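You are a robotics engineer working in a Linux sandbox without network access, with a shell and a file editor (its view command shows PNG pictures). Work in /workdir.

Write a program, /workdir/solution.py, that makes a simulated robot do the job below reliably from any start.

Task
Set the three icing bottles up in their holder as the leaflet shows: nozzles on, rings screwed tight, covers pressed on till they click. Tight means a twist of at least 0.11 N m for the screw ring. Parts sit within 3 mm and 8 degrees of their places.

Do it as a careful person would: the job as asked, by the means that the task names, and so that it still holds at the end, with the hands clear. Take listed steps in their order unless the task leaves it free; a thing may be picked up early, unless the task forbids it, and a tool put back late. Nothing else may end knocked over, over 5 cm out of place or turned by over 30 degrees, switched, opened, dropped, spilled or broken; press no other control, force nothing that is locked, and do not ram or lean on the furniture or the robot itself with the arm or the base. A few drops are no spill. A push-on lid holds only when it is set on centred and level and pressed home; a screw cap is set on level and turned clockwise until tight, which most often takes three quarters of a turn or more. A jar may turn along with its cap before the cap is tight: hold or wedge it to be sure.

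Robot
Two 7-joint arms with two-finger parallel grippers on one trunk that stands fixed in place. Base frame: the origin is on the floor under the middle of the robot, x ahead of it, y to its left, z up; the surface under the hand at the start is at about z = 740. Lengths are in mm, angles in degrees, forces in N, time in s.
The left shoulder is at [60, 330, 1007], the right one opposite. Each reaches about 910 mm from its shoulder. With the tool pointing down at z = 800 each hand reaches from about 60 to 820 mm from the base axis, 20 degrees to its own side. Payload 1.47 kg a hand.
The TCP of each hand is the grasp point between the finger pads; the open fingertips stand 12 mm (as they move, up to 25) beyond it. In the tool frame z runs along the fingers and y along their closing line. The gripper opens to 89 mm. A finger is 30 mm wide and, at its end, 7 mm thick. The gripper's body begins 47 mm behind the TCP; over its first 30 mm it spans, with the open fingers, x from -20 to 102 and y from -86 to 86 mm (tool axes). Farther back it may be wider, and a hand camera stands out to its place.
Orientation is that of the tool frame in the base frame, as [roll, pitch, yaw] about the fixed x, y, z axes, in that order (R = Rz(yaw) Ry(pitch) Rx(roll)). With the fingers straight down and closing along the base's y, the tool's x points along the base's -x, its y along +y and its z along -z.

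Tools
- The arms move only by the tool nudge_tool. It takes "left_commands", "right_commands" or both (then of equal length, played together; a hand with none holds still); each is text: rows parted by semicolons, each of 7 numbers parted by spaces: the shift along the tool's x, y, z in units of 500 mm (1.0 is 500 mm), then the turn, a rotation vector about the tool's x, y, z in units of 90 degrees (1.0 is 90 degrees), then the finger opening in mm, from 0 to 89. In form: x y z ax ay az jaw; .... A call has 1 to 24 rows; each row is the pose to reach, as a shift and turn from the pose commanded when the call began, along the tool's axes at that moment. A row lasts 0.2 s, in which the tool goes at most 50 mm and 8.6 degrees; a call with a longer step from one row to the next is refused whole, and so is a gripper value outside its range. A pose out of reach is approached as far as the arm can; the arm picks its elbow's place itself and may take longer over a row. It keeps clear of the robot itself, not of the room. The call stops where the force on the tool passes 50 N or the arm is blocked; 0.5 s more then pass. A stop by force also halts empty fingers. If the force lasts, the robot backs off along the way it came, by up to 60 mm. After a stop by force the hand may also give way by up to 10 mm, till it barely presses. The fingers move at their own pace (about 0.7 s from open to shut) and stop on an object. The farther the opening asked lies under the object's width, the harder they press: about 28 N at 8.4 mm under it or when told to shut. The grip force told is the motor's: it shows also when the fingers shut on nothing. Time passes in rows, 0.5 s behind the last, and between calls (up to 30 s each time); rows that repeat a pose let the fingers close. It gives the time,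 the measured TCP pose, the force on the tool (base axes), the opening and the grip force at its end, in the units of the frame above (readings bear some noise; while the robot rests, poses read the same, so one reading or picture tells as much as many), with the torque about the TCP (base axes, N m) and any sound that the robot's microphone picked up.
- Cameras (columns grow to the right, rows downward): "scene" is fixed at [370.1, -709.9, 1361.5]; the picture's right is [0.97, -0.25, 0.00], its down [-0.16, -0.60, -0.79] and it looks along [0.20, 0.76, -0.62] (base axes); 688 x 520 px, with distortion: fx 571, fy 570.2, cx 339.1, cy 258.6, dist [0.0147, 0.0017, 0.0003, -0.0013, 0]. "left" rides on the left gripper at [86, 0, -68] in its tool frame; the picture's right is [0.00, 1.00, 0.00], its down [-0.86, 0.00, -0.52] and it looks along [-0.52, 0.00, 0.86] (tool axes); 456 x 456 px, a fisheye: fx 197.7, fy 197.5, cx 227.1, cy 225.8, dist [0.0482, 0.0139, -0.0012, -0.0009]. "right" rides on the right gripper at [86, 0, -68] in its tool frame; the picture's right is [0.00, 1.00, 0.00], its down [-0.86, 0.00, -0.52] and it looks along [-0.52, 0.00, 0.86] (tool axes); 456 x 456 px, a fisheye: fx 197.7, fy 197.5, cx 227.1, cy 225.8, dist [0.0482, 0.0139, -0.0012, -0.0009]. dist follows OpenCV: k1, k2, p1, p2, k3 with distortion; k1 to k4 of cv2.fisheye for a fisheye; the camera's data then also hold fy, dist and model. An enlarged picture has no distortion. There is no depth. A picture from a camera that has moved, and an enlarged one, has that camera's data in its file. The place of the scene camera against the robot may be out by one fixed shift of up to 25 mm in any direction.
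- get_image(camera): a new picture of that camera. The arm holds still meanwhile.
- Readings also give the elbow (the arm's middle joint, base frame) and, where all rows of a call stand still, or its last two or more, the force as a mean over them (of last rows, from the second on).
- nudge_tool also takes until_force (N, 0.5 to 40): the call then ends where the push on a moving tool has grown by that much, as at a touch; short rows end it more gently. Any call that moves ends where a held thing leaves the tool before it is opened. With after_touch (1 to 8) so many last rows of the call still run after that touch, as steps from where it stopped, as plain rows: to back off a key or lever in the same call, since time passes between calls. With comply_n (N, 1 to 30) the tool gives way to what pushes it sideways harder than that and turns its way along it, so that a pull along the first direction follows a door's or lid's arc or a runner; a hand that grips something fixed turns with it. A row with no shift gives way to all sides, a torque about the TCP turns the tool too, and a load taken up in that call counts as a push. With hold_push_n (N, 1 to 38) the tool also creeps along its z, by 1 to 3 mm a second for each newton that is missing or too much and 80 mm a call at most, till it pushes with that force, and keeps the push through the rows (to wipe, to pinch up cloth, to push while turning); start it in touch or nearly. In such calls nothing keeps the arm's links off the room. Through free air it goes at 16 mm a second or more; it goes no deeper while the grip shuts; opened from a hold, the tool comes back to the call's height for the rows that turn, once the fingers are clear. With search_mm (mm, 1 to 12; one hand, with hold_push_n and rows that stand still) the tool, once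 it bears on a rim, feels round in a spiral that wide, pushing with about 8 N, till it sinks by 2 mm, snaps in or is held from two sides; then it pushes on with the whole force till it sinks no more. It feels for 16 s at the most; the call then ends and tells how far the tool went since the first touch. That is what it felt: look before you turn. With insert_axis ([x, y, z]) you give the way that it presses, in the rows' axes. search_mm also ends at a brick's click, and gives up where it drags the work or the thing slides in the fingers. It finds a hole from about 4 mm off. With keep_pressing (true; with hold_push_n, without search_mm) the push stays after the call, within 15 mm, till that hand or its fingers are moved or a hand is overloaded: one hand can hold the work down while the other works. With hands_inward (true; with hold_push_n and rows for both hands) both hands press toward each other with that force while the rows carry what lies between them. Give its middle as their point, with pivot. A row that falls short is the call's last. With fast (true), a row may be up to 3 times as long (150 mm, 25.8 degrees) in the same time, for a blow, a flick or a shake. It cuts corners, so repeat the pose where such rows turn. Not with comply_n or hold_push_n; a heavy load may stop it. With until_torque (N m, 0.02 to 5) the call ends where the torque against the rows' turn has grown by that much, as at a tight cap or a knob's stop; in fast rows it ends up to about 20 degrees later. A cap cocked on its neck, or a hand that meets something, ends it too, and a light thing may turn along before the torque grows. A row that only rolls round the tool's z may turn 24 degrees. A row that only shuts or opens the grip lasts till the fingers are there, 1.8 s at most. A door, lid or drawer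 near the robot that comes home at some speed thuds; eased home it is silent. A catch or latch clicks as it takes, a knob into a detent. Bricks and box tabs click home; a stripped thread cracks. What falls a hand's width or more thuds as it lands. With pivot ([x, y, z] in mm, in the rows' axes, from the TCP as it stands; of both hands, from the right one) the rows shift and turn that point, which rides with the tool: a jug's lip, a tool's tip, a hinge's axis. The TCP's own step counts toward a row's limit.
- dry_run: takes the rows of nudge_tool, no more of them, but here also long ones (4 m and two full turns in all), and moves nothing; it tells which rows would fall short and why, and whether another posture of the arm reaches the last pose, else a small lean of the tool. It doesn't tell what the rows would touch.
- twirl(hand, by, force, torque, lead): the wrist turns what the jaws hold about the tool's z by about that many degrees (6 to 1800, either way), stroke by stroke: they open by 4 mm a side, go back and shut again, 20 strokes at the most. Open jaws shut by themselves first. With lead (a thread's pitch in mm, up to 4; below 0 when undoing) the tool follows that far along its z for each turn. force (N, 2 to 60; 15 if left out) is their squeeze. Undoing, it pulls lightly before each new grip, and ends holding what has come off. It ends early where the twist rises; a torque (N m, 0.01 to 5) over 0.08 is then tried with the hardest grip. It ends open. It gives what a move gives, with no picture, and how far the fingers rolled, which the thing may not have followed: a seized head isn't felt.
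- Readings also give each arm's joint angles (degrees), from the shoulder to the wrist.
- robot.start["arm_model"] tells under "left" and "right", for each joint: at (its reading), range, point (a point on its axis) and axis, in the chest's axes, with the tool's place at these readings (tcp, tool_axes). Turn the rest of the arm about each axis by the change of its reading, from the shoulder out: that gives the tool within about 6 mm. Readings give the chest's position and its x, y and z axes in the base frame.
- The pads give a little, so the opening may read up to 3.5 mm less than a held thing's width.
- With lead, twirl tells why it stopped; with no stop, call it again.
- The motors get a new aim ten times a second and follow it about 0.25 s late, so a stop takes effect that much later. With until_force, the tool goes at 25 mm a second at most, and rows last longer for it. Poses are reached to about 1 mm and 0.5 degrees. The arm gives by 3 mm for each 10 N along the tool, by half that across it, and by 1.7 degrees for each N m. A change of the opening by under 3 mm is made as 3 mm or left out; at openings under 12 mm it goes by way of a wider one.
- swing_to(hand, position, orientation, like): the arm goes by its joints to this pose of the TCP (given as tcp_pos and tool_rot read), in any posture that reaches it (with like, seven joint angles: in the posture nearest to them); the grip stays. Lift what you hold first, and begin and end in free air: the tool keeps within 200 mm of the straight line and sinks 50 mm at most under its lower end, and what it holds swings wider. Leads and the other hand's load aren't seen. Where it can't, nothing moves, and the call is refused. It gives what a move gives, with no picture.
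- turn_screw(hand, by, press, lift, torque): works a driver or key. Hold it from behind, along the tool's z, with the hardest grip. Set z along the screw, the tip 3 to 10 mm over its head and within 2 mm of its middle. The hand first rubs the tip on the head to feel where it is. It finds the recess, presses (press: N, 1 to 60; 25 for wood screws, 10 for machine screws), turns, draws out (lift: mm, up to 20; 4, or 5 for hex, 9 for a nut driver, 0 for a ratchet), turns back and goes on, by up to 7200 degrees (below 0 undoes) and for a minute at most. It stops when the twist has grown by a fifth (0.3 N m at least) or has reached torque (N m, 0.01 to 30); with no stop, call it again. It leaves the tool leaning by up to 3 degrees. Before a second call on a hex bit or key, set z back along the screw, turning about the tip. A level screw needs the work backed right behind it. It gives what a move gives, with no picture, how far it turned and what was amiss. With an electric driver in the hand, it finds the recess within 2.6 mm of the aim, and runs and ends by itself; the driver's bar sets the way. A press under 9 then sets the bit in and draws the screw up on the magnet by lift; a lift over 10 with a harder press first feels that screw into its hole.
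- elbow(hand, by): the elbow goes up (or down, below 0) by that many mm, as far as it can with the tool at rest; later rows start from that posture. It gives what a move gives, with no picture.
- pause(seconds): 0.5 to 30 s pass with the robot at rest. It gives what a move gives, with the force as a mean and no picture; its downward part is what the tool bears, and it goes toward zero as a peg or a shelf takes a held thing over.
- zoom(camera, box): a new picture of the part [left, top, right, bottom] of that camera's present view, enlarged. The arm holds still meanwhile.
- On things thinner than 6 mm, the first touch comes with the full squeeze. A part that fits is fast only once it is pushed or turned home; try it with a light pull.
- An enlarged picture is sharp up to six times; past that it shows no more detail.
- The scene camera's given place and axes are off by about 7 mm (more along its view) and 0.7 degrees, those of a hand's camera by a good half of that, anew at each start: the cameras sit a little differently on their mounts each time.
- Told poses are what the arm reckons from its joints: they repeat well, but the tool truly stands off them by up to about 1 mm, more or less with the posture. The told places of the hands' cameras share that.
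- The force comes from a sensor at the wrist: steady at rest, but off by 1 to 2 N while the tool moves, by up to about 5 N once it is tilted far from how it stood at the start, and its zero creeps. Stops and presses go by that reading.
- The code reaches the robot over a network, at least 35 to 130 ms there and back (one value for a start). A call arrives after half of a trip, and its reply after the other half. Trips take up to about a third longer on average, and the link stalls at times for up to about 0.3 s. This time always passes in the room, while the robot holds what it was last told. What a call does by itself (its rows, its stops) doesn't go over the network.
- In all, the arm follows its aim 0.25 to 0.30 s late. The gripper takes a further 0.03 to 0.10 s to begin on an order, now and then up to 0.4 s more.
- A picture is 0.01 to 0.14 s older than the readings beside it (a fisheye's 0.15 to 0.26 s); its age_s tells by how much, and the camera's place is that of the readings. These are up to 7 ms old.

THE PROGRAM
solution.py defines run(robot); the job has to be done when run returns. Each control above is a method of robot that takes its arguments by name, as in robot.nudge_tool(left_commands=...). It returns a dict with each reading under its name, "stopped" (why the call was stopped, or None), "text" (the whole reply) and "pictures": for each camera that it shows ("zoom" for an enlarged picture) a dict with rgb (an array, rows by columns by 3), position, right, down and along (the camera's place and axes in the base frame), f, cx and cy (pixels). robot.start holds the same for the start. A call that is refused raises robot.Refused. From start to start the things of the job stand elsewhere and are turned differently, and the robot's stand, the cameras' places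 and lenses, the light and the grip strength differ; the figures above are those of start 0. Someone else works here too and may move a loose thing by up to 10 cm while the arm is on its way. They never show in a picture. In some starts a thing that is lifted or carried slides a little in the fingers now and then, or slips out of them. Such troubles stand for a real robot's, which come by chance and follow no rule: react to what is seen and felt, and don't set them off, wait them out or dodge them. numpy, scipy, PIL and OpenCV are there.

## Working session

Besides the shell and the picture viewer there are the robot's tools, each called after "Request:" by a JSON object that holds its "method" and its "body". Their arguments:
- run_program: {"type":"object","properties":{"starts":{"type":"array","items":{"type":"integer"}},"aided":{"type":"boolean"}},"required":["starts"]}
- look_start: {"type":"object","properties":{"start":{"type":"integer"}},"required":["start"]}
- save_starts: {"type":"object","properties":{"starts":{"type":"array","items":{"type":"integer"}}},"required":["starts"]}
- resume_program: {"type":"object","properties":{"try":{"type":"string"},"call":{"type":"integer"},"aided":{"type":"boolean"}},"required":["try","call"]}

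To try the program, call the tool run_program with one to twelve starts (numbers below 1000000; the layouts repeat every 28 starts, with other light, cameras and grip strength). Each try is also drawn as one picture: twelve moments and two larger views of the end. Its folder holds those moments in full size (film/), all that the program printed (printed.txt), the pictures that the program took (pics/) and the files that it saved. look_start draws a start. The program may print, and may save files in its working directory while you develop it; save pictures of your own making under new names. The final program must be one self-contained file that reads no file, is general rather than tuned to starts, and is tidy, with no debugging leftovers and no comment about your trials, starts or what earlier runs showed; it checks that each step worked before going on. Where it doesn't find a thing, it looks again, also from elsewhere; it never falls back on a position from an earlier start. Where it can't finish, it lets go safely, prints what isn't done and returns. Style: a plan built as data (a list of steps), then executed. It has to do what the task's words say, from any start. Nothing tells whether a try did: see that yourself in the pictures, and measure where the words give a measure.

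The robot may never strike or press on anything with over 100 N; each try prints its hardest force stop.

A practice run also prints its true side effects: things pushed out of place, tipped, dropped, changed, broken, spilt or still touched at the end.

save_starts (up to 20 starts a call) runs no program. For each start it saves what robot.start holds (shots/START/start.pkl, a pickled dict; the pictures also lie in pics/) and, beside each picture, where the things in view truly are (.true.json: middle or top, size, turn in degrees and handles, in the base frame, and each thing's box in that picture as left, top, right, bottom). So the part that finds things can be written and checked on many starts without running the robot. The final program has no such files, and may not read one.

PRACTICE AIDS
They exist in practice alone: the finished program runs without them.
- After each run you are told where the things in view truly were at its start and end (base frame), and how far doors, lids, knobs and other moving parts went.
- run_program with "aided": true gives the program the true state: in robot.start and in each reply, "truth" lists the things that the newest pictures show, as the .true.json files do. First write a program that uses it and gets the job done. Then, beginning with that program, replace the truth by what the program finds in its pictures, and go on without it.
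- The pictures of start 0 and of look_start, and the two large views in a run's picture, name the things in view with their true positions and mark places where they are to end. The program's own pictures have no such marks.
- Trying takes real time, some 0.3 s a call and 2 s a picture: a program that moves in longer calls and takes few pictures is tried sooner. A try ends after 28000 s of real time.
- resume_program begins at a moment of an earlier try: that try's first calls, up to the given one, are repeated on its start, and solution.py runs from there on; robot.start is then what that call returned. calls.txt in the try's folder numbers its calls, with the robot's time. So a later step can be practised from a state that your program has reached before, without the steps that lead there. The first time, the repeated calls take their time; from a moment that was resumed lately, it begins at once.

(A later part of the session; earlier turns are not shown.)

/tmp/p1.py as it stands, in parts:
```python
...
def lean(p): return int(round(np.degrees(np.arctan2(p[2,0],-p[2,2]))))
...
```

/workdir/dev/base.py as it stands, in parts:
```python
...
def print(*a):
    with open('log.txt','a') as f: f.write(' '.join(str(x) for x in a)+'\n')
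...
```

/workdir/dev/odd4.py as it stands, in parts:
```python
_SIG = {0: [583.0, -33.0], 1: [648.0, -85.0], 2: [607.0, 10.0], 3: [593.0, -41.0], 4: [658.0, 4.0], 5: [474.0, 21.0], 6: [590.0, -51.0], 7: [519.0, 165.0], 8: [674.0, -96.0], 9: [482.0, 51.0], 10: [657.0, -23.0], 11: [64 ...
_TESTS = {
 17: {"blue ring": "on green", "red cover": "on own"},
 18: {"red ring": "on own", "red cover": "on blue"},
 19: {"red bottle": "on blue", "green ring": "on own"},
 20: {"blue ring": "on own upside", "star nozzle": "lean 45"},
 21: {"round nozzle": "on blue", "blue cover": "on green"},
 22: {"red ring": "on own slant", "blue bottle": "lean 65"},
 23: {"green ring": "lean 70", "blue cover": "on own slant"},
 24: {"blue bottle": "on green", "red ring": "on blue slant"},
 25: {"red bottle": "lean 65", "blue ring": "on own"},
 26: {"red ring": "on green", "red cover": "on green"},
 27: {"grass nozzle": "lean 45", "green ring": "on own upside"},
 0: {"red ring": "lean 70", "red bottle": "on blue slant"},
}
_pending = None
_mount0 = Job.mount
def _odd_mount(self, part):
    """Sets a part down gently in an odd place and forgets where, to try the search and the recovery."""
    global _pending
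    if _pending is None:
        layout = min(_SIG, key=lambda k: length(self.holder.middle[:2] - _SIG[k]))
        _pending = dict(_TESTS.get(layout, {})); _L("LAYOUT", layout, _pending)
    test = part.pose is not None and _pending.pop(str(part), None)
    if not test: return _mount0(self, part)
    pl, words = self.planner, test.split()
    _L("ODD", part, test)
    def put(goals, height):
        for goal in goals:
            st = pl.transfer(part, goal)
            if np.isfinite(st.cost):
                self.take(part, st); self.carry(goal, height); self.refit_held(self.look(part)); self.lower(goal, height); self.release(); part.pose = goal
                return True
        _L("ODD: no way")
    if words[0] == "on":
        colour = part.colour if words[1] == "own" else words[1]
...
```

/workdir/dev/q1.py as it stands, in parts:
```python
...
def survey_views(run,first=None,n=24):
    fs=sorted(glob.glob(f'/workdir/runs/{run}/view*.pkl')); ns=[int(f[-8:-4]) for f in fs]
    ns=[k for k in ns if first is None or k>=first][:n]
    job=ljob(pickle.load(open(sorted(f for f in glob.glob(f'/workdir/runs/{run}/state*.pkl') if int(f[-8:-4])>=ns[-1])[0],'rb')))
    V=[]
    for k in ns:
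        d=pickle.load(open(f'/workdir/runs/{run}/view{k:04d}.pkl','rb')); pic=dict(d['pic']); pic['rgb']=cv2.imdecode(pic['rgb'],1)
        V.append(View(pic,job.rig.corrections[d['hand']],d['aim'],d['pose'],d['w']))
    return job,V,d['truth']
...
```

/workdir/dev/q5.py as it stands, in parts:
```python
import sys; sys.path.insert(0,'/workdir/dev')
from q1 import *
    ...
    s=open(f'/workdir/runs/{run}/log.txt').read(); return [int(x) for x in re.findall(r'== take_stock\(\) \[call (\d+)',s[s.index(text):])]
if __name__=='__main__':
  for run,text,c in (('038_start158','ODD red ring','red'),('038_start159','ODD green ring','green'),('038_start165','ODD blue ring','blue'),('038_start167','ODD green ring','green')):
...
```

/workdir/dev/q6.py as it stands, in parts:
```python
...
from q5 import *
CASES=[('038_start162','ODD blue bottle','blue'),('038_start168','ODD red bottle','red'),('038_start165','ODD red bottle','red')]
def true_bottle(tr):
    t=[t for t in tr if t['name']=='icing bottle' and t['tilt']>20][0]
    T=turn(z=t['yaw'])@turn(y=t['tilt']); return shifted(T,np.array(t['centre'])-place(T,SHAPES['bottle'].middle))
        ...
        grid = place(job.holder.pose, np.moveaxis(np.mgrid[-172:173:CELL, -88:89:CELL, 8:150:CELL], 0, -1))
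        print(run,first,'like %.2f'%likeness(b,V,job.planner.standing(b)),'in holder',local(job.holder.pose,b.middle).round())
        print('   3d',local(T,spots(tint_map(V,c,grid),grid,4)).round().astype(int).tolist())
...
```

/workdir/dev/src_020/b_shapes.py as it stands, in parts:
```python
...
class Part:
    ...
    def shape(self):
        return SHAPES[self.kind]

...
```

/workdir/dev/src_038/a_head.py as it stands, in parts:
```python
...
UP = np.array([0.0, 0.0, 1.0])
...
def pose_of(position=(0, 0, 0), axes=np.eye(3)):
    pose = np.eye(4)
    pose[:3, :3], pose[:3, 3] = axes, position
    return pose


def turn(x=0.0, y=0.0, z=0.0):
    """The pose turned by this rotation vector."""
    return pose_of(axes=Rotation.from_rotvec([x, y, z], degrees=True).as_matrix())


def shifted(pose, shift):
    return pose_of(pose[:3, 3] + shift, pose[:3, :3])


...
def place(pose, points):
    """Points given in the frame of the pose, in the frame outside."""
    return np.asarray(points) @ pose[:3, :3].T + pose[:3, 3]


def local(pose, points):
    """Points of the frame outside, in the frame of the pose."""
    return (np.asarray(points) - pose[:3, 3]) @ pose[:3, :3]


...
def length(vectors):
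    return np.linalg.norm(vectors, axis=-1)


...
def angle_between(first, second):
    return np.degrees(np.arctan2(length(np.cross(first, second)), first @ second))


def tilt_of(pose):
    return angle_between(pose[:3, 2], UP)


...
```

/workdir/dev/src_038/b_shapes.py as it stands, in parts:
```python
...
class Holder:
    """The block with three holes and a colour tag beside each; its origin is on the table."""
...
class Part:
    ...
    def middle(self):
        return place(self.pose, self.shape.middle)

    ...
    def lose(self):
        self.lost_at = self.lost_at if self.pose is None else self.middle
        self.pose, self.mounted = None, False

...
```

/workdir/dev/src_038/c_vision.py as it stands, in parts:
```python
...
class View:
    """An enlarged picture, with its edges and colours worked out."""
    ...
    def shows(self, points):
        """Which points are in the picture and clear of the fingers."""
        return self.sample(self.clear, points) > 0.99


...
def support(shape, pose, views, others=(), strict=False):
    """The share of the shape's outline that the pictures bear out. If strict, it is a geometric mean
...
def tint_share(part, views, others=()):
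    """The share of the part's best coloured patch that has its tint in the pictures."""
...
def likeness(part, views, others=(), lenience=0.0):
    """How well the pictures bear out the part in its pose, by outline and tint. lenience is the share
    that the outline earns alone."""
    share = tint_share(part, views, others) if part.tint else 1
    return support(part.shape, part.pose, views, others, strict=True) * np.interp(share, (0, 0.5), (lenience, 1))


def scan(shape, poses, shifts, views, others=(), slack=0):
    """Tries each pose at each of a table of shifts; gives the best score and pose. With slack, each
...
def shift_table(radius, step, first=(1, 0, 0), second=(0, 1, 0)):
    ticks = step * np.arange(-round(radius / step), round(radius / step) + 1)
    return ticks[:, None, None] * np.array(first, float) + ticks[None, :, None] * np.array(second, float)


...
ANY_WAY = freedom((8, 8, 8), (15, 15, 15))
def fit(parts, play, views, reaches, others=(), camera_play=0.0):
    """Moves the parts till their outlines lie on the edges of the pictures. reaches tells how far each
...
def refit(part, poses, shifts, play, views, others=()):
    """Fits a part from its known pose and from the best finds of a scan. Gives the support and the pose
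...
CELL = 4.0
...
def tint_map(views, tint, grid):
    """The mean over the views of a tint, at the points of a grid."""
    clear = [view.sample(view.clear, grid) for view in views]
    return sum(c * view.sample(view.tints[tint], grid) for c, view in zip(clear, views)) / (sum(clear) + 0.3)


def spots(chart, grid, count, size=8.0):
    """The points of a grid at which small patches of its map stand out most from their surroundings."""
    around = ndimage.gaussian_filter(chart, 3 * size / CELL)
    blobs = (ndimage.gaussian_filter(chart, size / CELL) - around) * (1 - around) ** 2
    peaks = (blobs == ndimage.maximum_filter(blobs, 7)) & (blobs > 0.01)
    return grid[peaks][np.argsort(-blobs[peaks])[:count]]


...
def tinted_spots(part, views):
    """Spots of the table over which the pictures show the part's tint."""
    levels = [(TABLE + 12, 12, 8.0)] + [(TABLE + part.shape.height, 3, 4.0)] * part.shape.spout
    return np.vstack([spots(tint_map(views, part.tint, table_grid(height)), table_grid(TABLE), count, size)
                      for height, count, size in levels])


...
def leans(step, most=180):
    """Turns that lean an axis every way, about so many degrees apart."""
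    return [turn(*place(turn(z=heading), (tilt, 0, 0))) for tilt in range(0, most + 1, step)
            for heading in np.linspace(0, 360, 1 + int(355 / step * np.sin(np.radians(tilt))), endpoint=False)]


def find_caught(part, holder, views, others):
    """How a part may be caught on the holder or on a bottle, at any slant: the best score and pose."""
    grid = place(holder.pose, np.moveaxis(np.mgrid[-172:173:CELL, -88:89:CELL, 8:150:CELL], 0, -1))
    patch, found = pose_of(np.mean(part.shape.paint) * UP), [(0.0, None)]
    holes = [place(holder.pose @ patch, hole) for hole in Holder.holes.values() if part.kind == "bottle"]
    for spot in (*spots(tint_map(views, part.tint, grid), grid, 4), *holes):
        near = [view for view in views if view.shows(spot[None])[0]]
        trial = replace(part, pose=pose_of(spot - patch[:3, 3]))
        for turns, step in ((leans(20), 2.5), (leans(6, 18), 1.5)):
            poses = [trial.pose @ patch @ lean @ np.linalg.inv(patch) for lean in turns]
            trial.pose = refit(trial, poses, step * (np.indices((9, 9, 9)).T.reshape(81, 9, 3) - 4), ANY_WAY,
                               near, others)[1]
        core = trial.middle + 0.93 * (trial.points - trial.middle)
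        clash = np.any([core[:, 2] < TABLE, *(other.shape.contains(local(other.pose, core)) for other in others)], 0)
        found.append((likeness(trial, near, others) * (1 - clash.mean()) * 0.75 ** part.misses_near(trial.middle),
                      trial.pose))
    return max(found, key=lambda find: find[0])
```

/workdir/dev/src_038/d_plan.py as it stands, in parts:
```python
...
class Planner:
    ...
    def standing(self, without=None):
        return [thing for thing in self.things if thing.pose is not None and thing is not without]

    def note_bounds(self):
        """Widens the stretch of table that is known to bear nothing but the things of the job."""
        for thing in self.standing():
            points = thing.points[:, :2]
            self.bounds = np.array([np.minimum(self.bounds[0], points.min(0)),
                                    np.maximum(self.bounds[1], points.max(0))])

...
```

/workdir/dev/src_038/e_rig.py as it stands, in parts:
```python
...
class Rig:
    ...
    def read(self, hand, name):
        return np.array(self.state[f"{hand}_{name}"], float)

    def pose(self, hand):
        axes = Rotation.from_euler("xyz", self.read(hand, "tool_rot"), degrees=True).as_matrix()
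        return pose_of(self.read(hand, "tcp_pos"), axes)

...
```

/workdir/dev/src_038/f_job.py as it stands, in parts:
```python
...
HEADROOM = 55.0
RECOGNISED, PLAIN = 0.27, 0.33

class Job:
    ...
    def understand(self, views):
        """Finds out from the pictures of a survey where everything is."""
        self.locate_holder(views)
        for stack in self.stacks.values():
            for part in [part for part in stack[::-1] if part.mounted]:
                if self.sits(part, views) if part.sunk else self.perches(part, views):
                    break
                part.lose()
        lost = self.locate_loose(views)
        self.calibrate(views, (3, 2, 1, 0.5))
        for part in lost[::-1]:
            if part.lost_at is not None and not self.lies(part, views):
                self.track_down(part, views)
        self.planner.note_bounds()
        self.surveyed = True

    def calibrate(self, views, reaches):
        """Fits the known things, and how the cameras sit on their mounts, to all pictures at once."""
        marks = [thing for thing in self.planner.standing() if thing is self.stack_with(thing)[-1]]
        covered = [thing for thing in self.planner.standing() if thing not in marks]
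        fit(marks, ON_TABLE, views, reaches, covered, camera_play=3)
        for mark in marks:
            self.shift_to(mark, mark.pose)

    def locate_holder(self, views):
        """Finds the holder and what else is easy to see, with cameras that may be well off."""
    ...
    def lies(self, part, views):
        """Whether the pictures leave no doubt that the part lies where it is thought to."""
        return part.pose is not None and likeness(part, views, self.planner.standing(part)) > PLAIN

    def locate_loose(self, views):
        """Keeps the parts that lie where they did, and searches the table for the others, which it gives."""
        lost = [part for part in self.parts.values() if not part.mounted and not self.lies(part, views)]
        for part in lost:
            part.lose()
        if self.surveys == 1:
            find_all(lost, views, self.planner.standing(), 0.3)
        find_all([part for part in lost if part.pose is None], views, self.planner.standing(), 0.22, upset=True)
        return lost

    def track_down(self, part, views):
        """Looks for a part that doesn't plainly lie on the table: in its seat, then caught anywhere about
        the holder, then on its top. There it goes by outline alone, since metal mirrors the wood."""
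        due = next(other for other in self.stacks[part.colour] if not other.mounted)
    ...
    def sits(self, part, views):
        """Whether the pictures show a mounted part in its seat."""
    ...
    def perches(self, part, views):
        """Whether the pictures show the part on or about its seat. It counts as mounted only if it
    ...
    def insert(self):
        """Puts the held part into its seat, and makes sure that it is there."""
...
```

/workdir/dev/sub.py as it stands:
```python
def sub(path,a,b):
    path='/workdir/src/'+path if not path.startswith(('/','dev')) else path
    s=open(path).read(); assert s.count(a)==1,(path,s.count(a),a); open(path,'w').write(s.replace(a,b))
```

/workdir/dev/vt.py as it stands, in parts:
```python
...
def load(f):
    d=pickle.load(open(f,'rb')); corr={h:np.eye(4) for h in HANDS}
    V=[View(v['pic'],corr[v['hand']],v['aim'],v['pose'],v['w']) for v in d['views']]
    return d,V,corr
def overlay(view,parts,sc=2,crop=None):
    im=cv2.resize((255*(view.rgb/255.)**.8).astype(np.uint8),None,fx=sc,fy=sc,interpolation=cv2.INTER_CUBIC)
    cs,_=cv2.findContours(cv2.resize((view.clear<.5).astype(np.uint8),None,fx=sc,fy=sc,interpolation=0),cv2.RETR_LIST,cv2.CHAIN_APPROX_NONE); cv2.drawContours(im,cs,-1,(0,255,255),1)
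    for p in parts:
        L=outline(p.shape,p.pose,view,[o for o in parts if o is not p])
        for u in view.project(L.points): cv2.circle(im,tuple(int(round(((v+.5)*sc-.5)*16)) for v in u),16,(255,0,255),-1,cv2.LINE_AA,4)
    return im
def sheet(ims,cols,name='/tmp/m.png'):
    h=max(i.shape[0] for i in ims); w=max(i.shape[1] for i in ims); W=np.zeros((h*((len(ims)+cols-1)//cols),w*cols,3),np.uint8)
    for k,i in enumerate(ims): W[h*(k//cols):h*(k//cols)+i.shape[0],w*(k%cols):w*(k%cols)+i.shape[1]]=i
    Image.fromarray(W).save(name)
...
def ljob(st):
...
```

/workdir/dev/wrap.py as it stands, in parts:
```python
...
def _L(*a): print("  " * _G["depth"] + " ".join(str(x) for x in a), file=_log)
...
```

```bash
cd /workdir && python3 - <<'EOF'
import sys; sys.path.insert(0,'dev')
from sub import sub
sub('f_job.py','''        """Finds out from the pictures of a survey where everything is."""
        self.locate_holder(views)
        for stack in self.stacks.values():
            for part in [part for part in stack[::-1] if part.mounted]:
                if self.sits(part, views) if part.sunk else self.perches(part, views):
                    break
                part.lose()
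        lost = self.locate_loose(views)
        self.calibrate(views, (3, 2, 1, 0.5))
        for part in lost[::-1]:
            if part.lost_at is not None and not self.lies(part, views):
                self.track_down(part, views)
        self.planner.note_bounds()
        self.surveyed = True
''','''        """Finds out from the pictures of a survey where everything is. A part that has slipped may hide
        what it has landed on, so it is looked for before the stacks are checked."""
        self.locate_holder(views)
        lost = [part for part in self.parts.values() if not part.mounted and not self.lies(part, views)]
        self.locate(lost, views)
        if fallen := [part for stack in self.stacks.values() for part in self.fallen(stack, views)]:
            self.locate([part for part in self.parts.values() if part in lost + fallen and not part.mounted], views)
        self.planner.note_bounds()
        self.surveyed = True

    def fallen(self, stack, views):
        """The parts that have come off a stack. The nozzle has to show through a ring that is still loose."""
        _, nozzle, ring, _ = stack
        for part in [part for part in stack[::-1] if part.mounted]:
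            if part is nozzle and ring.mounted:
                seen = support(part.shape, part.pose, views, self.planner.standing(part)) > GLIMPSED
            else:
                seen = self.sits(part, views) if part.sunk else self.perches(part, views)
            if not seen:
                part.lose()
                yield part
            elif part is not ring or ring.sunk or not ring.mounted:
                return
''')
sub('f_job.py','''    def locate_loose(self, views):
        """Keeps the parts that lie where they did, and searches the table for the others, which it gives."""
        lost = [part for part in self.parts.values() if not part.mounted and not self.lies(part, views)]
        for part in lost:
''','''    def locate(self, lost, views):
        """Searches for parts: on the table first, then wherever they may have fallen."""
        for part in lost:
''')
sub('f_job.py','''self.planner.standing(), 0.22, upset=True)
        return lost
''','''self.planner.standing(), 0.22, upset=True)
        self.calibrate(views, (3, 2, 1, 0.5))
        for part in lost[::-1]:
            if part.lost_at is not None and not self.lies(part, views):
                self.track_down(part, views)
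''')
sub('f_job.py','RECOGNISED, PLAIN = 0.27, 0.33','GLIMPSED, RECOGNISED, PLAIN = 0.2, 0.27, 0.33')
EOF
sed -n 40,60p dev/vt.py
cat > dev/q7.py <<'EOF'
import sys; sys.path.insert(0,'/workdir/dev')
from q5 import *
import S
def replay(run,first,n=36):
    fs=[f for f in sorted(glob.glob(f'/workdir/runs/{run}/view*.pkl')) if int(f[-8:-4])>=first][:24]
    ds=[pickle.load(open(f,'rb')) for f in fs]
    job=ljob(ds[-1]['job']); V=[]
    for d in ds:
        pic=dict(d['pic']); pic['rgb']=cv2.imdecode(pic['rgb'],1)
        V.append(View(pic,job.rig.corrections[d['hand']],d['aim'],d['pose'],d['w']))
    return job,V,[t for d in ds for t in (d['truth'] or [])]
def show(job,before):
    for p in job.planner.things[1:]:
        b=before[p]
        if p.pose is None or b[0] is None or b[1]!=p.mounted or length(b[0][:3,3]-p.pose[:3,3])>3:
            print('    ',p,'was',b[0] is not None and b[1],'->',None if p.pose is None else (p.middle.round().tolist(),round(tilt_of(p.pose))),'m=',p.mounted,flush=True)
if __name__=='__main__':
  for a in sys.argv[1:]:
    run,first=a.split(':'); job,V,tr=replay(run,int(first)); t0=time.time()
    before={p:(p.pose,p.mounted) for p in job.planner.things}
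    job.understand(V); print(a,round(time.time()-t0),'s'); show(job,before)
EOF
(python3 dev/q7.py 038_start158:148 038_start159:376 036_start149:0 > /tmp/a.txt 2>&1 &  python3 dev/q7.py 038_start165:301 038_start159:44 > /tmp/b.txt 2>&1; wait); cat /tmp/a.txt /tmp/b.txt; for r in 157 160 161 162 163 164 166 167; do echo $r; grep -A40 "ODD [a-z]* [a-z]* " runs/038_start$r/log.txt | grep "ODD\|== take_stock"; done
```

```text
    d=pickle.load(open(glob.glob(f'/workdir/runs/{run}/view{n:04d}.pkl')[0],'rb')); st=d['job']
    pic=dict(d['pic']); pic['rgb']=cv2.imdecode(pic['rgb'],1)
    v=View(pic,st['corr'][d['hand']],d['aim'],d['pose'],d['w'])
    return v,ljob(st),d
def ljob(st):
    if isinstance(st,str): st=pickle.load(open(glob.glob('/workdir/runs/'+st)[0],'rb'))
    job=Job(types.SimpleNamespace(start=st['start']))
    for p,x in zip(job.planner.things,st['parts']): p.pose,p.mounted,p.fastened,p.missed_at,p.sunk,p.lost_at=(*x,TRAVEL.get(p.kind,0)*x[2],None)[:6] if len(x)==4 else (*x,None)[:6]
    job.planner.bounds=st['bounds']; job.rig.jaws=st['jaws']; job.rig.state.update(st['state'])
    for h in HANDS: job.rig.corrections[h][:]=st['corr'][h]
    job.held=None if st['held'] is None else job.planner.things[st['held']]; job.grip=st['grip']; job.hand=st['hand']
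    job.surveys,job.surveyed,job.inspected=st['flags']
    return job
038_start158:148 21 s
     red ring was False -> ([571.0, -31.0, 844.0], 0) m= True
     green ring was False -> ([376.0, -89.0, 752.0], 0) m= False
     green cover was False -> ([476.0, -202.0, 755.0], 96) m= False
038_start159:376 15 s
     green ring was False -> ([406.0, 197.0, 844.0], 0) m= True
036_start149:0 102 s
     star nozzle was True -> ([535.0, 124.0, 749.0], 103) m= False
     blue ring was False -> ([488.0, 46.0, 842.0], 30) m= False
038_start165:301 22 s
     red bottle was True -> ([582.0, 93.0, 797.0], 0) m= True
     round nozzle was True -> ([582.0, 93.0, 856.0], 0) m= True
     red ring was True -> ([582.0, 93.0, 836.0], 0) m= True
     blue ring was False -> ([589.0, 8.0, 844.0], 0) m= True
     green ring was False -> ([328.0, -233.0, 752.0], 0) m= False
038_start159:44 93 s
     red bottle was False -> ([413.0, 112.0, 797.0], 0) m= False
157
  ODD blue ring on green
== take_stock() [call 223, t=330]
  ODD red cover on own
== take_stock() [call 492, t=730]
160
  ODD star nozzle lean 45
== take_stock() [call 114, t=180]
161
  ODD round nozzle on blue
== take_stock() [call 95, t=143]
  ODD blue cover on green
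== take_stock() [call 483, t=781]
162
  ODD blue bottle lean 65
== take_stock() [call 107, t=169]
  ODD red ring on own slant
== take_stock() [call 579, t=994]
163
  ODD green ring lean 70
  ODD: no way
== take_stock() [call 360, t=559]
  ODD blue cover on own slant
== take_stock() [call 518, t=824]
164
  ODD blue bottle on green
== take_stock() [call 61, t=95]
  ODD red ring on blue slant
== take_stock() [call 210, t=338]
166
  ODD red ring on green
== take_stock() [call 147, t=210]
  ODD red cover on green
== take_stock() [call 775, t=1118]
167
  ODD grass nozzle lean 45
== take_stock() [call 129, t=191]
  ODD green ring on own upside
```

```bash
cd /workdir && (python3 dev/q7.py 038_start157:223 038_start157:492 038_start161:95 038_start161:483 038_start162:579 > /tmp/a.txt 2>&1 &  python3 dev/q7.py 038_start163:518 038_start164:210 038_start166:147 038_start166:775 038_start167:129 > /tmp/b.txt 2>&1; wait); cat /tmp/a.txt /tmp/b.txt
```

```text
038_start157:223 41 s
     blue ring was False -> ([645.0, 5.0, 836.0], 0) m= False
038_start157:492 15 s
     red cover was False -> ([652.0, 175.0, 865.0], 0) m= True
038_start161:95 36 s
     round nozzle was False -> ([403.0, 25.0, 856.0], 0) m= False
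     red cover was False -> ([678.0, 101.0, 755.0], 96) m= False
     grass nozzle was False -> ([665.0, 331.0, 756.0], 0) m= False
038_start161:483 33 s
     blue cover was False -> ([319.0, 48.0, 865.0], 0) m= False
038_start162:579 181 s
     red ring was False -> ([663.0, 67.0, 844.0], 0) m= True
     blue bottle was False -> ([548.0, -80.0, 762.0], 90) m= False
038_start163:518 52 s
     red bottle was True -> ([599.0, 150.0, 797.0], 0) m= True
     round nozzle was True -> ([599.0, 150.0, 856.0], 0) m= True
     red ring was True -> ([599.0, 150.0, 836.0], 0) m= True
     red cover was True -> ([599.0, 150.0, 864.0], 0) m= True
     blue cover was False -> ([602.0, 107.0, 823.0], 79) m= False
038_start164:210 57 s
     red ring was False -> ([597.0, -20.0, 836.0], 0) m= False
038_start166:147 41 s
     red ring was False -> ([822.0, 96.0, 837.0], 1) m= False
038_start166:775 56 s
     red cover was False -> ([820.0, 95.0, 866.0], 1) m= False
038_start167:129 27 s
     grass nozzle was False -> ([542.0, -58.0, 761.0], 46) m= False
```

```bash
cd /workdir && cat > dev/q8.py <<'EOF'
import sys; sys.path.insert(0,'/workdir/dev')
from q7 import *
CASES=[('038_start162',107,'blue'),('038_start162',140,'blue'),('038_start168',43,'red'),('038_start168',76,'red'),('038_start165',43,'red'),('038_start165',76,'red')]
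def prep(run,first,c):
    job,V,tr=replay(run,first); job.locate_holder(V); job.calibrate(V,(3,2,1,.5)); b=job.stacks[c][0]
    t=[t for t in tr if t['name']=='icing bottle' and 20<t['tilt']<86][0]
    best=[]
    for h in range(0,360,5):
        T=turn(z=h)@turn(y=t['tilt']); T=shifted(T,np.array(t['centre'])-place(T,b.shape.middle))
        best.append((scan(b.shape,[T],shift_table(4,1),V,job.planner.standing(b)),h))
    (sc,T),h=max(best,key=lambda x:x[0][0]); tr_=replace(b,pose=T); fit([tr_],ANY_WAY,V,(2,1,.5,.3),job.planner.standing(b))
    return job,V,b,tr_,t,h
if __name__=='__main__':
  ims=[]
  for run,first,c in CASES[int(sys.argv[1])::2]:
    job,V,b,T,t,h=prep(run,first,c); oth=job.planner.standing(b)
    pickle.dump(T.pose,open(f'/tmp/true_{run}_{first}.pkl','wb'))
    grid = place(job.holder.pose, np.moveaxis(np.mgrid[-172:173:CELL, -88:89:CELL, 8:150:CELL], 0, -1))
    print(run,first,t['centre'],t['tilt'],t['yaw'],'h',h,'like %.2f sup %.2f tint %.2f'%(likeness(T,V,oth),support(T.shape,T.pose,V,oth,True),tint_share(T,V,oth)),'in holder',local(job.holder.pose,T.middle).round(),'origin z',T.pose[2,3].round(1))
    print('   3d',local(T.pose,spots(tint_map(V,c,grid),grid,4)).round().astype(int).tolist())
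    sp=tinted_spots(b,V); d=length((sp-T.middle)[:,:2]); print('   table',[(int(i),local(T.pose,sp[i]+22*UP).round().astype(int).tolist()) for i in np.flatnonzero(d<70)],flush=True)
    ks=sorted(range(len(V)),key=lambda k:-V[k].shows(T.points).mean())[:4]
    ims+=[cv2.resize(overlay(V[k],[T],1),(400,400)) for k in ks]
  sheet(ims,4,f'/tmp/m{sys.argv[1]}.png')
EOF
(python3 dev/q8.py 0 > /tmp/a.txt 2>&1 & python3 dev/q8.py 1 > /tmp/b.txt 2>&1; wait); cat /tmp/a.txt /tmp/b.txt
```

```text
038_start162 107 [586.0, -59.0, 775.0] 73 79.0 h 0 like 0.50 sup 0.50 tint 0.98 in holder [ 45. -72.  35.] origin z 759.8
   3d [[9, -127, 48], [19, 45, 87], [-86, -42, 61], [-19, 1, 48]]
   table [(3, [24, 45, 81]), (4, [1, 2, 10])]
038_start168 43 [588.0, -67.0, 794.0] 77 14.0 h 280 like 0.52 sup 0.52 tint 0.99 in holder [29. -3. 54.] origin z 781.8
   3d [[3, -43, -62], [-19, -6, 51], [-5, -5, 6], [-89, -16, 85]]
   table [(5, [26, 2, 25]), (7, [16, 0, -19])]
038_start165 43 [667.0, -84.0, 775.0] 73 92.0 h 185 like 0.47 sup 0.47 tint 1.00 in holder [98. 73. 35.] origin z 759.4
   3d [[42, -185, 147], [-6, -10, 37], [-71, 13, 83], [-17, 73, 97]]
   table [(5, [0, -7, 8])]
038_start162 140 [586.0, -59.0, 775.0] 73 79.0 h 0 like 0.53 sup 0.53 tint 0.99 in holder [ 45. -72.  35.] origin z 759.8
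   3d [[5, -128, 49], [-89, -126, 146], [19, 44, 86], [-109, -126, 85]]
   table [(4, [24, 41, 81]), (5, [1, 6, 10])]
038_start168 76 [588.0, -67.0, 794.0] 77 14.0 h 280 like 0.51 sup 0.51 tint 0.99 in holder [29. -3. 53.] origin z 781.6
   3d [[3, -43, -62], [-84, 46, 104], [-23, -2, 52], [-13, -1, 8]]
   table [(5, [25, 3, 21]), (11, [40, -14, 82])]
038_start165 76 [667.0, -84.0, 775.0] 73 92.0 h 185 like 0.44 sup 0.44 tint 1.00 in holder [98. 72. 35.] origin z 759.3
   3d [[38, -189, 148], [-17, -2, 40], [-67, 26, 69], [-102, 37, 105]]
   table [(4, [-2, -3, 4])]
```

View /tmp/m0.png

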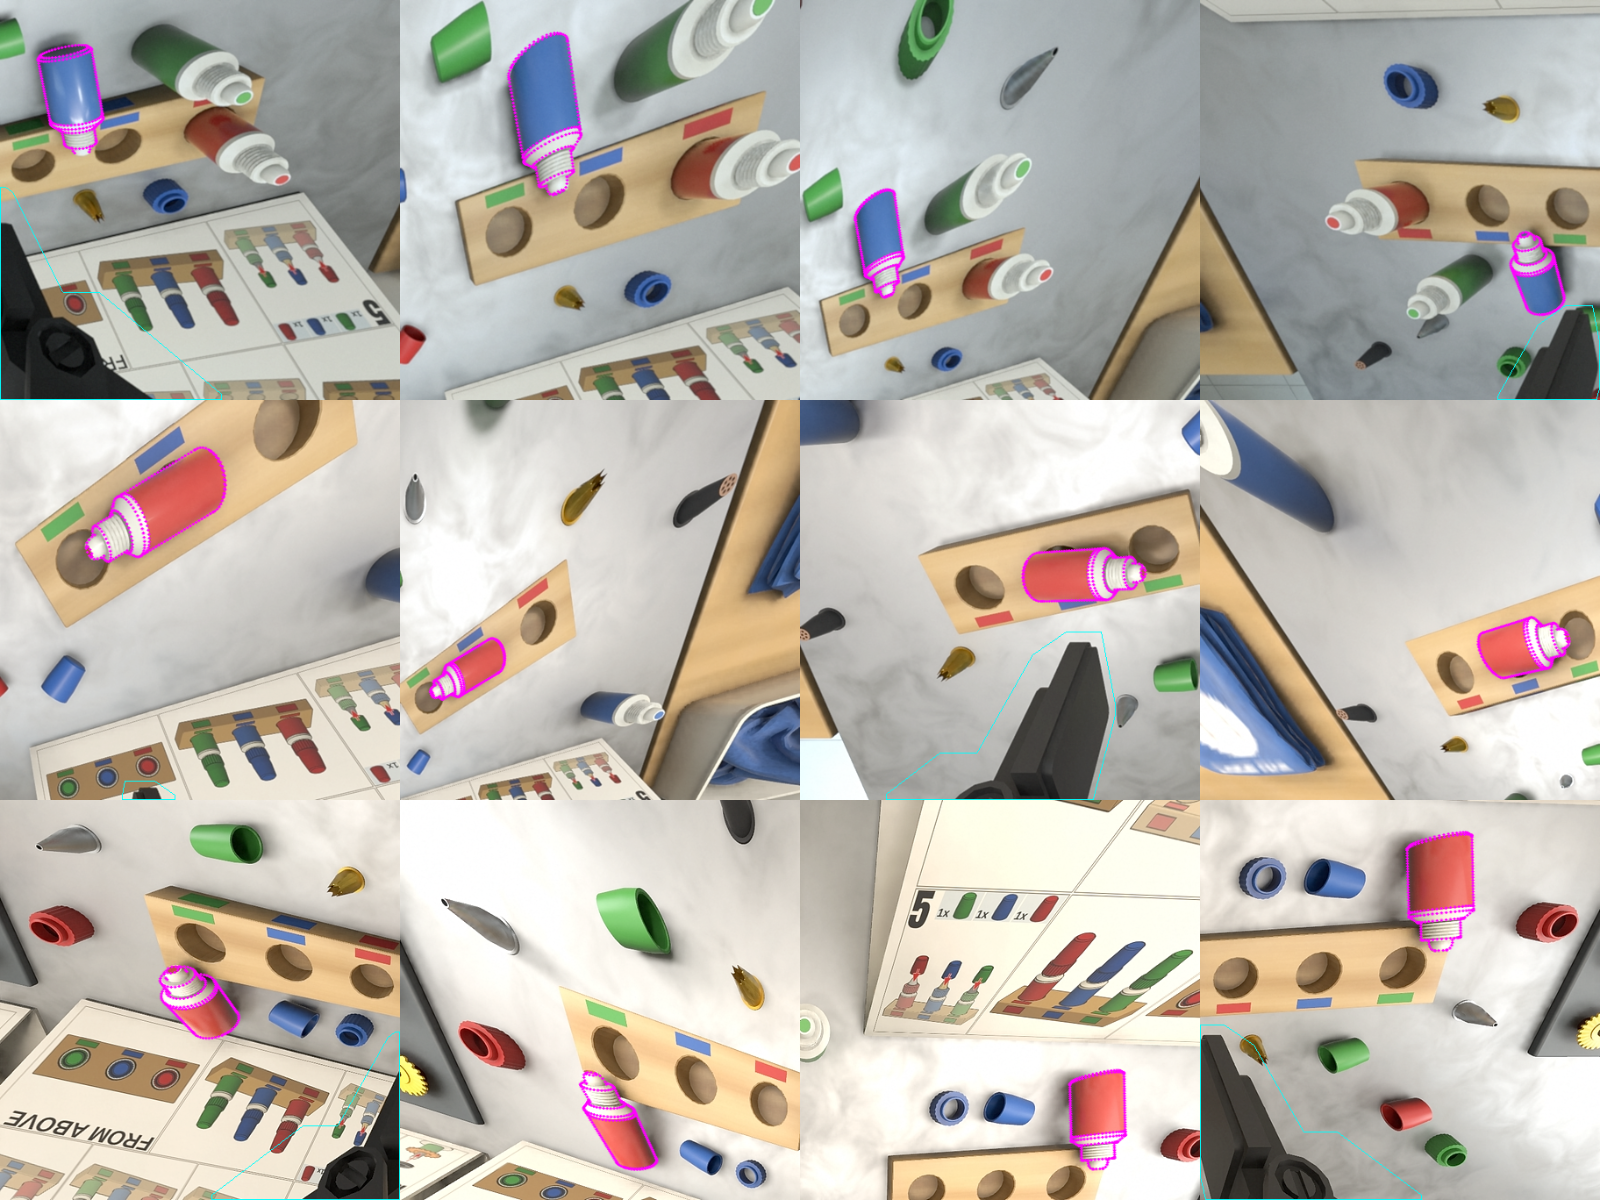

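```bash
cd /workdir && cat > dev/q9.py <<'EOF'
import sys; sys.path.insert(0,'/workdir/dev')
from q8 import *
def prep2(run,first,c):
    job,V,tr=replay(run,first); job.locate_holder(V); job.calibrate(V,(3,2,1,.5)); b=job.stacks[c][0]
    return job,V,b,pickle.load(open(f'/tmp/true_{run}_{first}.pkl','rb'))
if __name__=='__main__':
  for run,first,c in CASES[int(sys.argv[1])::2]:
    job,V,b,T=prep2(run,first,c)
    grid = place(job.holder.pose, np.moveaxis(np.mgrid[-172:173:CELL, -120:121:CELL, 8:150:CELL], 0, -1)); m=tint_map(V,c,grid)
    print(run,first)
    for size in (12,16,20):
        print('   ',size,local(T,spots(m,grid,4,size)).round().astype(int).tolist(),flush=True)
    g=ndimage.gaussian_filter(m,2); pk=(g==ndimage.maximum_filter(g,7)); o=np.argsort(-g[pk])[:4]
    print('    plain',local(T,grid[pk][o]).round().astype(int).tolist(),g[pk][o].round(2))
EOF
(python3 dev/q9.py 0 > /tmp/a.txt 2>&1 & python3 dev/q9.py 1 > /tmp/b.txt 2>&1; wait); cat /tmp/a.txt /tmp/b.txt
```

```text
038_start162 107
    12 [[85, 112, 225], [-8, 1, 41], [2, -127, 50], [-81, -38, 64]]
    16 [[85, 108, 226], [-3, 1, 31], [-6, -127, 52], [-77, -38, 62]]
    20 [[85, 108, 226], [9, 1, 14], [-10, -127, 54], [-50, 22, 268]]
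    plain [[-2, 1, 22], [82, 116, 218], [-76, -38, 66], [9, -127, 48]] [0.97 0.74 0.52 0.47]
038_start168 43
    12 [[-11, -3, 33], [10, -43, -68], [-58, -57, 217], [-90, -16, 81]]
    16 [[-7, 1, 31], [18, -43, -70], [-58, -57, 217], [-90, -16, 81]]
    20 [[-3, 1, 30], [18, -43, -70], [-58, -53, 217], [-114, 3, -22]]
    plain [[-6, 1, 35], [3, -43, -62], [-90, -16, 81], [-113, 2, -34]] [0.95 0.46 0.38 0.27]
038_start165 43
    12 [[-10, -6, 38], [49, -189, 145], [-69, 17, 78], [-120, 34, 48]]
    16 [[11, 3, -2], [57, -189, 142], [-70, 18, 74], [-121, 31, 44]]
    20 [[11, 3, -2], [57, -189, 142], [-107, -99, 87], [-123, -97, 37]]
    plain [[-3, -1, 6], [-70, 14, 74], [42, -185, 147], [-120, 34, 48]] [0.96 0.48 0.46 0.36]
038_start162 140
    12 [[85, 112, 225], [-6, -127, 52], [-8, 1, 41], [-87, -26, 70]]
    16 [[85, 112, 225], [-3, 1, 31], [-10, -127, 54], [-110, 94, 73]]
    20 [[85, 112, 225], [16, -4, 12], [-14, -127, 55], [-110, 90, 73]]
    plain [[-2, 0, 22], [82, 116, 213], [2, -127, 50], [-84, -23, 69]] [0.97 0.77 0.59 0.45]
038_start168 76
    12 [[-8, 1, 27], [6, -43, -67], [22, 58, 188], [-113, 4, -14]]
    16 [[-7, 1, 31], [17, -43, -70], [19, 58, 189], [-112, 5, -10]]
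    20 [[-3, 1, 30], [-111, 9, -7], [17, -43, -70], [19, 58, 189]]
    plain [[-1, 0, 22], [3, -43, -62], [-113, 4, -14], [-84, 42, 104]] [0.93 0.46 0.36 0.32]
038_start165 76
    12 [[-14, -2, 39], [46, -189, 146], [-63, 26, 68], [-122, 51, 41]]
    16 [[11, 3, -2], [57, -189, 142], [-122, 51, 41], [-123, -81, 38]]
    20 [[11, -1, -2], [57, -189, 142], [-122, 51, 41], [-123, -81, 38]]
    plain [[0, 3, 1], [42, -189, 147], [-122, 55, 41], [-51, -215, 264]] [0.96 0.45 0.38 0.16]
```

```bash
cd /workdir && cat > dev/q10.py <<'EOF'
import sys; sys.path.insert(0,'/workdir/dev')
from q9 import *
def fc(part, holder, views, others, T, step0, anchors, count, cell):
    grid = place(holder.pose, np.moveaxis(np.mgrid[-172:173:CELL, -88:89:CELL, 8:150:CELL], 0, -1))
    found=[]
    for spot in spots(tint_map(views, part.tint, grid), grid, count, 12):
        near = [view for view in views if view.shows(spot[None])[0]]
        if length(spot-place(T,(0,0,32)))>50: continue
        t0=time.time()
        trial = replace(part, pose=pose_of(spot - 34*UP))
        cube=(np.indices((9, 9, 9)).T.reshape(81, 9, 3) - 4)
        poses=[pose_of(spot)@lean@pose_of(-a*UP) for lean in leans(step0) for a in anchors]
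        trial.pose = refit(trial, poses, cell*cube, ANY_WAY, near, others)[1]
        e=lambda: (round(length(trial.middle-place(T,part.shape.middle))),round(angle_between(trial.pose[:3,2],T[:3,2])))
        e1=e(); patch=pose_of(34*UP)
        trial.pose = refit(trial, [trial.pose @ patch @ lean @ np.linalg.inv(patch) for lean in leans(6,18)], 1.5*cube, ANY_WAY, near, others)[1]
        print('    ',step0,anchors,cell,'spot',local(T,spot).round(),e1,e(),'like %.2f'%likeness(trial,near,others),len(near),round(time.time()-t0),'s',flush=True)
if __name__=='__main__':
  for run,first,c in CASES[int(sys.argv[1])::2]:
    job,V,b,T=prep2(run,first,c); print(run,first)
    for args in ((20,(34,),4,3),(10,(34,),4,3)):
        fc(b,job.holder,V,job.planner.standing(b),T,*args)
EOF
(python3 dev/q10.py 0 > /tmp/a.txt 2>&1 & python3 dev/q10.py 1 > /tmp/b.txt 2>&1; wait); cat /tmp/a.txt /tmp/b.txt
```

```text
038_start162 107
     20 (34,) 3 spot [-10.   1.  37.] (27, 73) (26, 73) like 0.07 15 17 s
     10 (34,) 3 spot [-10.   1.  37.] (0, 1) (0, 0) like 0.50 15 40 s
038_start168 43
     20 (34,) 3 spot [-11.  -3.  33.] (30, 77) (30, 77) like 0.08 13 15 s
     10 (34,) 3 spot [-11.  -3.  33.] (0, 0) (0, 0) like 0.52 13 36 s
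038_start165 43
     20 (34,) 3 spot [-14.  -6.  39.] (0, 1) (0, 0) like 0.48 12 14 s
     10 (34,) 3 spot [-14.  -6.  39.] (0, 0) (0, 0) like 0.48 12 30 s
038_start162 140
     20 (34,) 3 spot [-9.  1. 37.] (3, 7) (0, 0) like 0.53 16 17 s
     10 (34,) 3 spot [-9.  1. 37.] (0, 0) (0, 0) like 0.52 16 43 s
038_start168 76
     20 (34,) 3 spot [-8.  1. 27.] (34, 74) (35, 73) like 0.11 14 14 s
     10 (34,) 3 spot [-8.  1. 27.] (0, 0) (0, 0) like 0.52 14 41 s
038_start165 76
     20 (34,) 3 spot [-14.  -2.  39.] (3, 5) (0, 1) like 0.44 12 12 s
     10 (34,) 3 spot [-14.  -2.  39.] (0, 0) (0, 0) like 0.45 12 29 s
```

```bash
cd /workdir && python3 - <<'EOF'
import sys; sys.path.insert(0,'dev')
from sub import sub
sub('c_vision.py','''    patch, found = pose_of(np.mean(part.shape.paint) * UP), [(0.0, None)]
    holes = [place(holder.pose @ patch, hole) for hole in Holder.holes.values() if part.kind == "bottle"]
    for spot in (*spots(tint_map(views, part.tint, grid), grid, 4), *holes):
''','''    height, size, coarse = (34, 12, 10) if part.kind == "bottle" else (np.mean(part.shape.paint), 8, 20)
    patch, found = pose_of(height * UP), [(0.0, None)]
    for spot in spots(tint_map(views, part.tint, grid), grid, 4, size):
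''')
sub('c_vision.py','((leans(20), 2.5), (leans(6, 18), 1.5))','((leans(coarse), 2 + size / 12), (leans(6, 18), 1.5))')
EOF
sed -n '/^def find_caught/,$p' src/c_vision.py
(python3 dev/q7.py 038_start159:44 038_start162:107 > /tmp/a.txt 2>&1 &  python3 dev/q7.py 038_start164:61 038_start168:43 > /tmp/b.txt 2>&1; wait); cat /tmp/a.txt /tmp/b.txt
```

```text
def find_caught(part, holder, views, others):
    """How a part may be caught on the holder or on a bottle, at any slant: the best score and pose."""
    grid = place(holder.pose, np.moveaxis(np.mgrid[-172:173:CELL, -88:89:CELL, 8:150:CELL], 0, -1))
    height, size, coarse = (34, 12, 10) if part.kind == "bottle" else (np.mean(part.shape.paint), 8, 20)
    patch, found = pose_of(height * UP), [(0.0, None)]
    for spot in spots(tint_map(views, part.tint, grid), grid, 4, size):
        near = [view for view in views if view.shows(spot[None])[0]]
        trial = replace(part, pose=pose_of(spot - patch[:3, 3]))
        for turns, step in ((leans(coarse), 2 + size / 12), (leans(6, 18), 1.5)):
            poses = [trial.pose @ patch @ lean @ np.linalg.inv(patch) for lean in turns]
            trial.pose = refit(trial, poses, step * (np.indices((9, 9, 9)).T.reshape(81, 9, 3) - 4), ANY_WAY,
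                               near, others)[1]
        core = trial.middle + 0.93 * (trial.points - trial.middle)
        clash = np.any([core[:, 2] < TABLE, *(other.shape.contains(local(other.pose, core)) for other in others)], 0)
        found.append((likeness(trial, near, others) * (1 - clash.mean()) * 0.75 ** part.misses_near(trial.middle),
                      trial.pose))
    return max(found, key=lambda find: find[0])
038_start159:44 150 s
     red bottle was False -> ([411.0, 111.0, 791.0], 0) m= False
038_start162:107 143 s
     blue bottle was False -> ([587.0, -60.0, 775.0], 72) m= False
038_start164:61 142 s
     blue bottle was False -> ([599.0, -107.0, 797.0], 1) m= False
038_start168:43 117 s
     red bottle was False -> ([588.0, -68.0, 794.0], 76) m= False
```

```bash
cd /workdir && python3 - <<'EOF'
import sys; sys.path.insert(0,'dev')
from sub import sub
sub('c_vision.py','''    height, size, coarse = (34, 12, 10) if part.kind == "bottle" else (np.mean(part.shape.paint), 8, 20)
''','''    height, size, coarse = np.mean(part.shape.paint), 8, (leans(20), 2.5)
    if part.kind == "bottle":
        height, size, coarse = 34, 12, (leans(10), 3.0)
''')
sub('c_vision.py','((leans(coarse), 2 + size / 12), (leans(6, 18), 1.5))','(coarse, (leans(6, 18), 1.5))')
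s=open('dev/odd4.py').read()
a=s.index('_TESTS = {'); b=s.index('_pending = None')
s=s[:a]+'''_TESTS = {
 1: {"red ring": "on own"},
 2: {"red ring": "on own slant"},
 3: {"red bottle": "lean 65"},
 4: {"red bottle": "on blue slant"},
 5: {"blue bottle": "on green"},
 6: {"red ring": "on own upside"},
 7: {"blue bottle": "on own slant"},
}
ATTEMPTS = 5
_odd_part = None
'''+s[b:]
s=s.replace('''    global _pending
''','''    global _pending, _odd_part
    if _odd_part is not None and _odd_part.mounted and (_odd_part.fastened or _odd_part.kind != "ring"): raise _Stop
''').replace('''    _L("ODD", part, test)
''','''    _L("ODD", part, test); _odd_part = part
''')
open('dev/odd5.py','w').write(s)
EOF
python3 dev/build.py extra=dev/odd5.py && rm -rf dev/src_039 && cp -r src dev/src_039
```

```text
2003 lines
```

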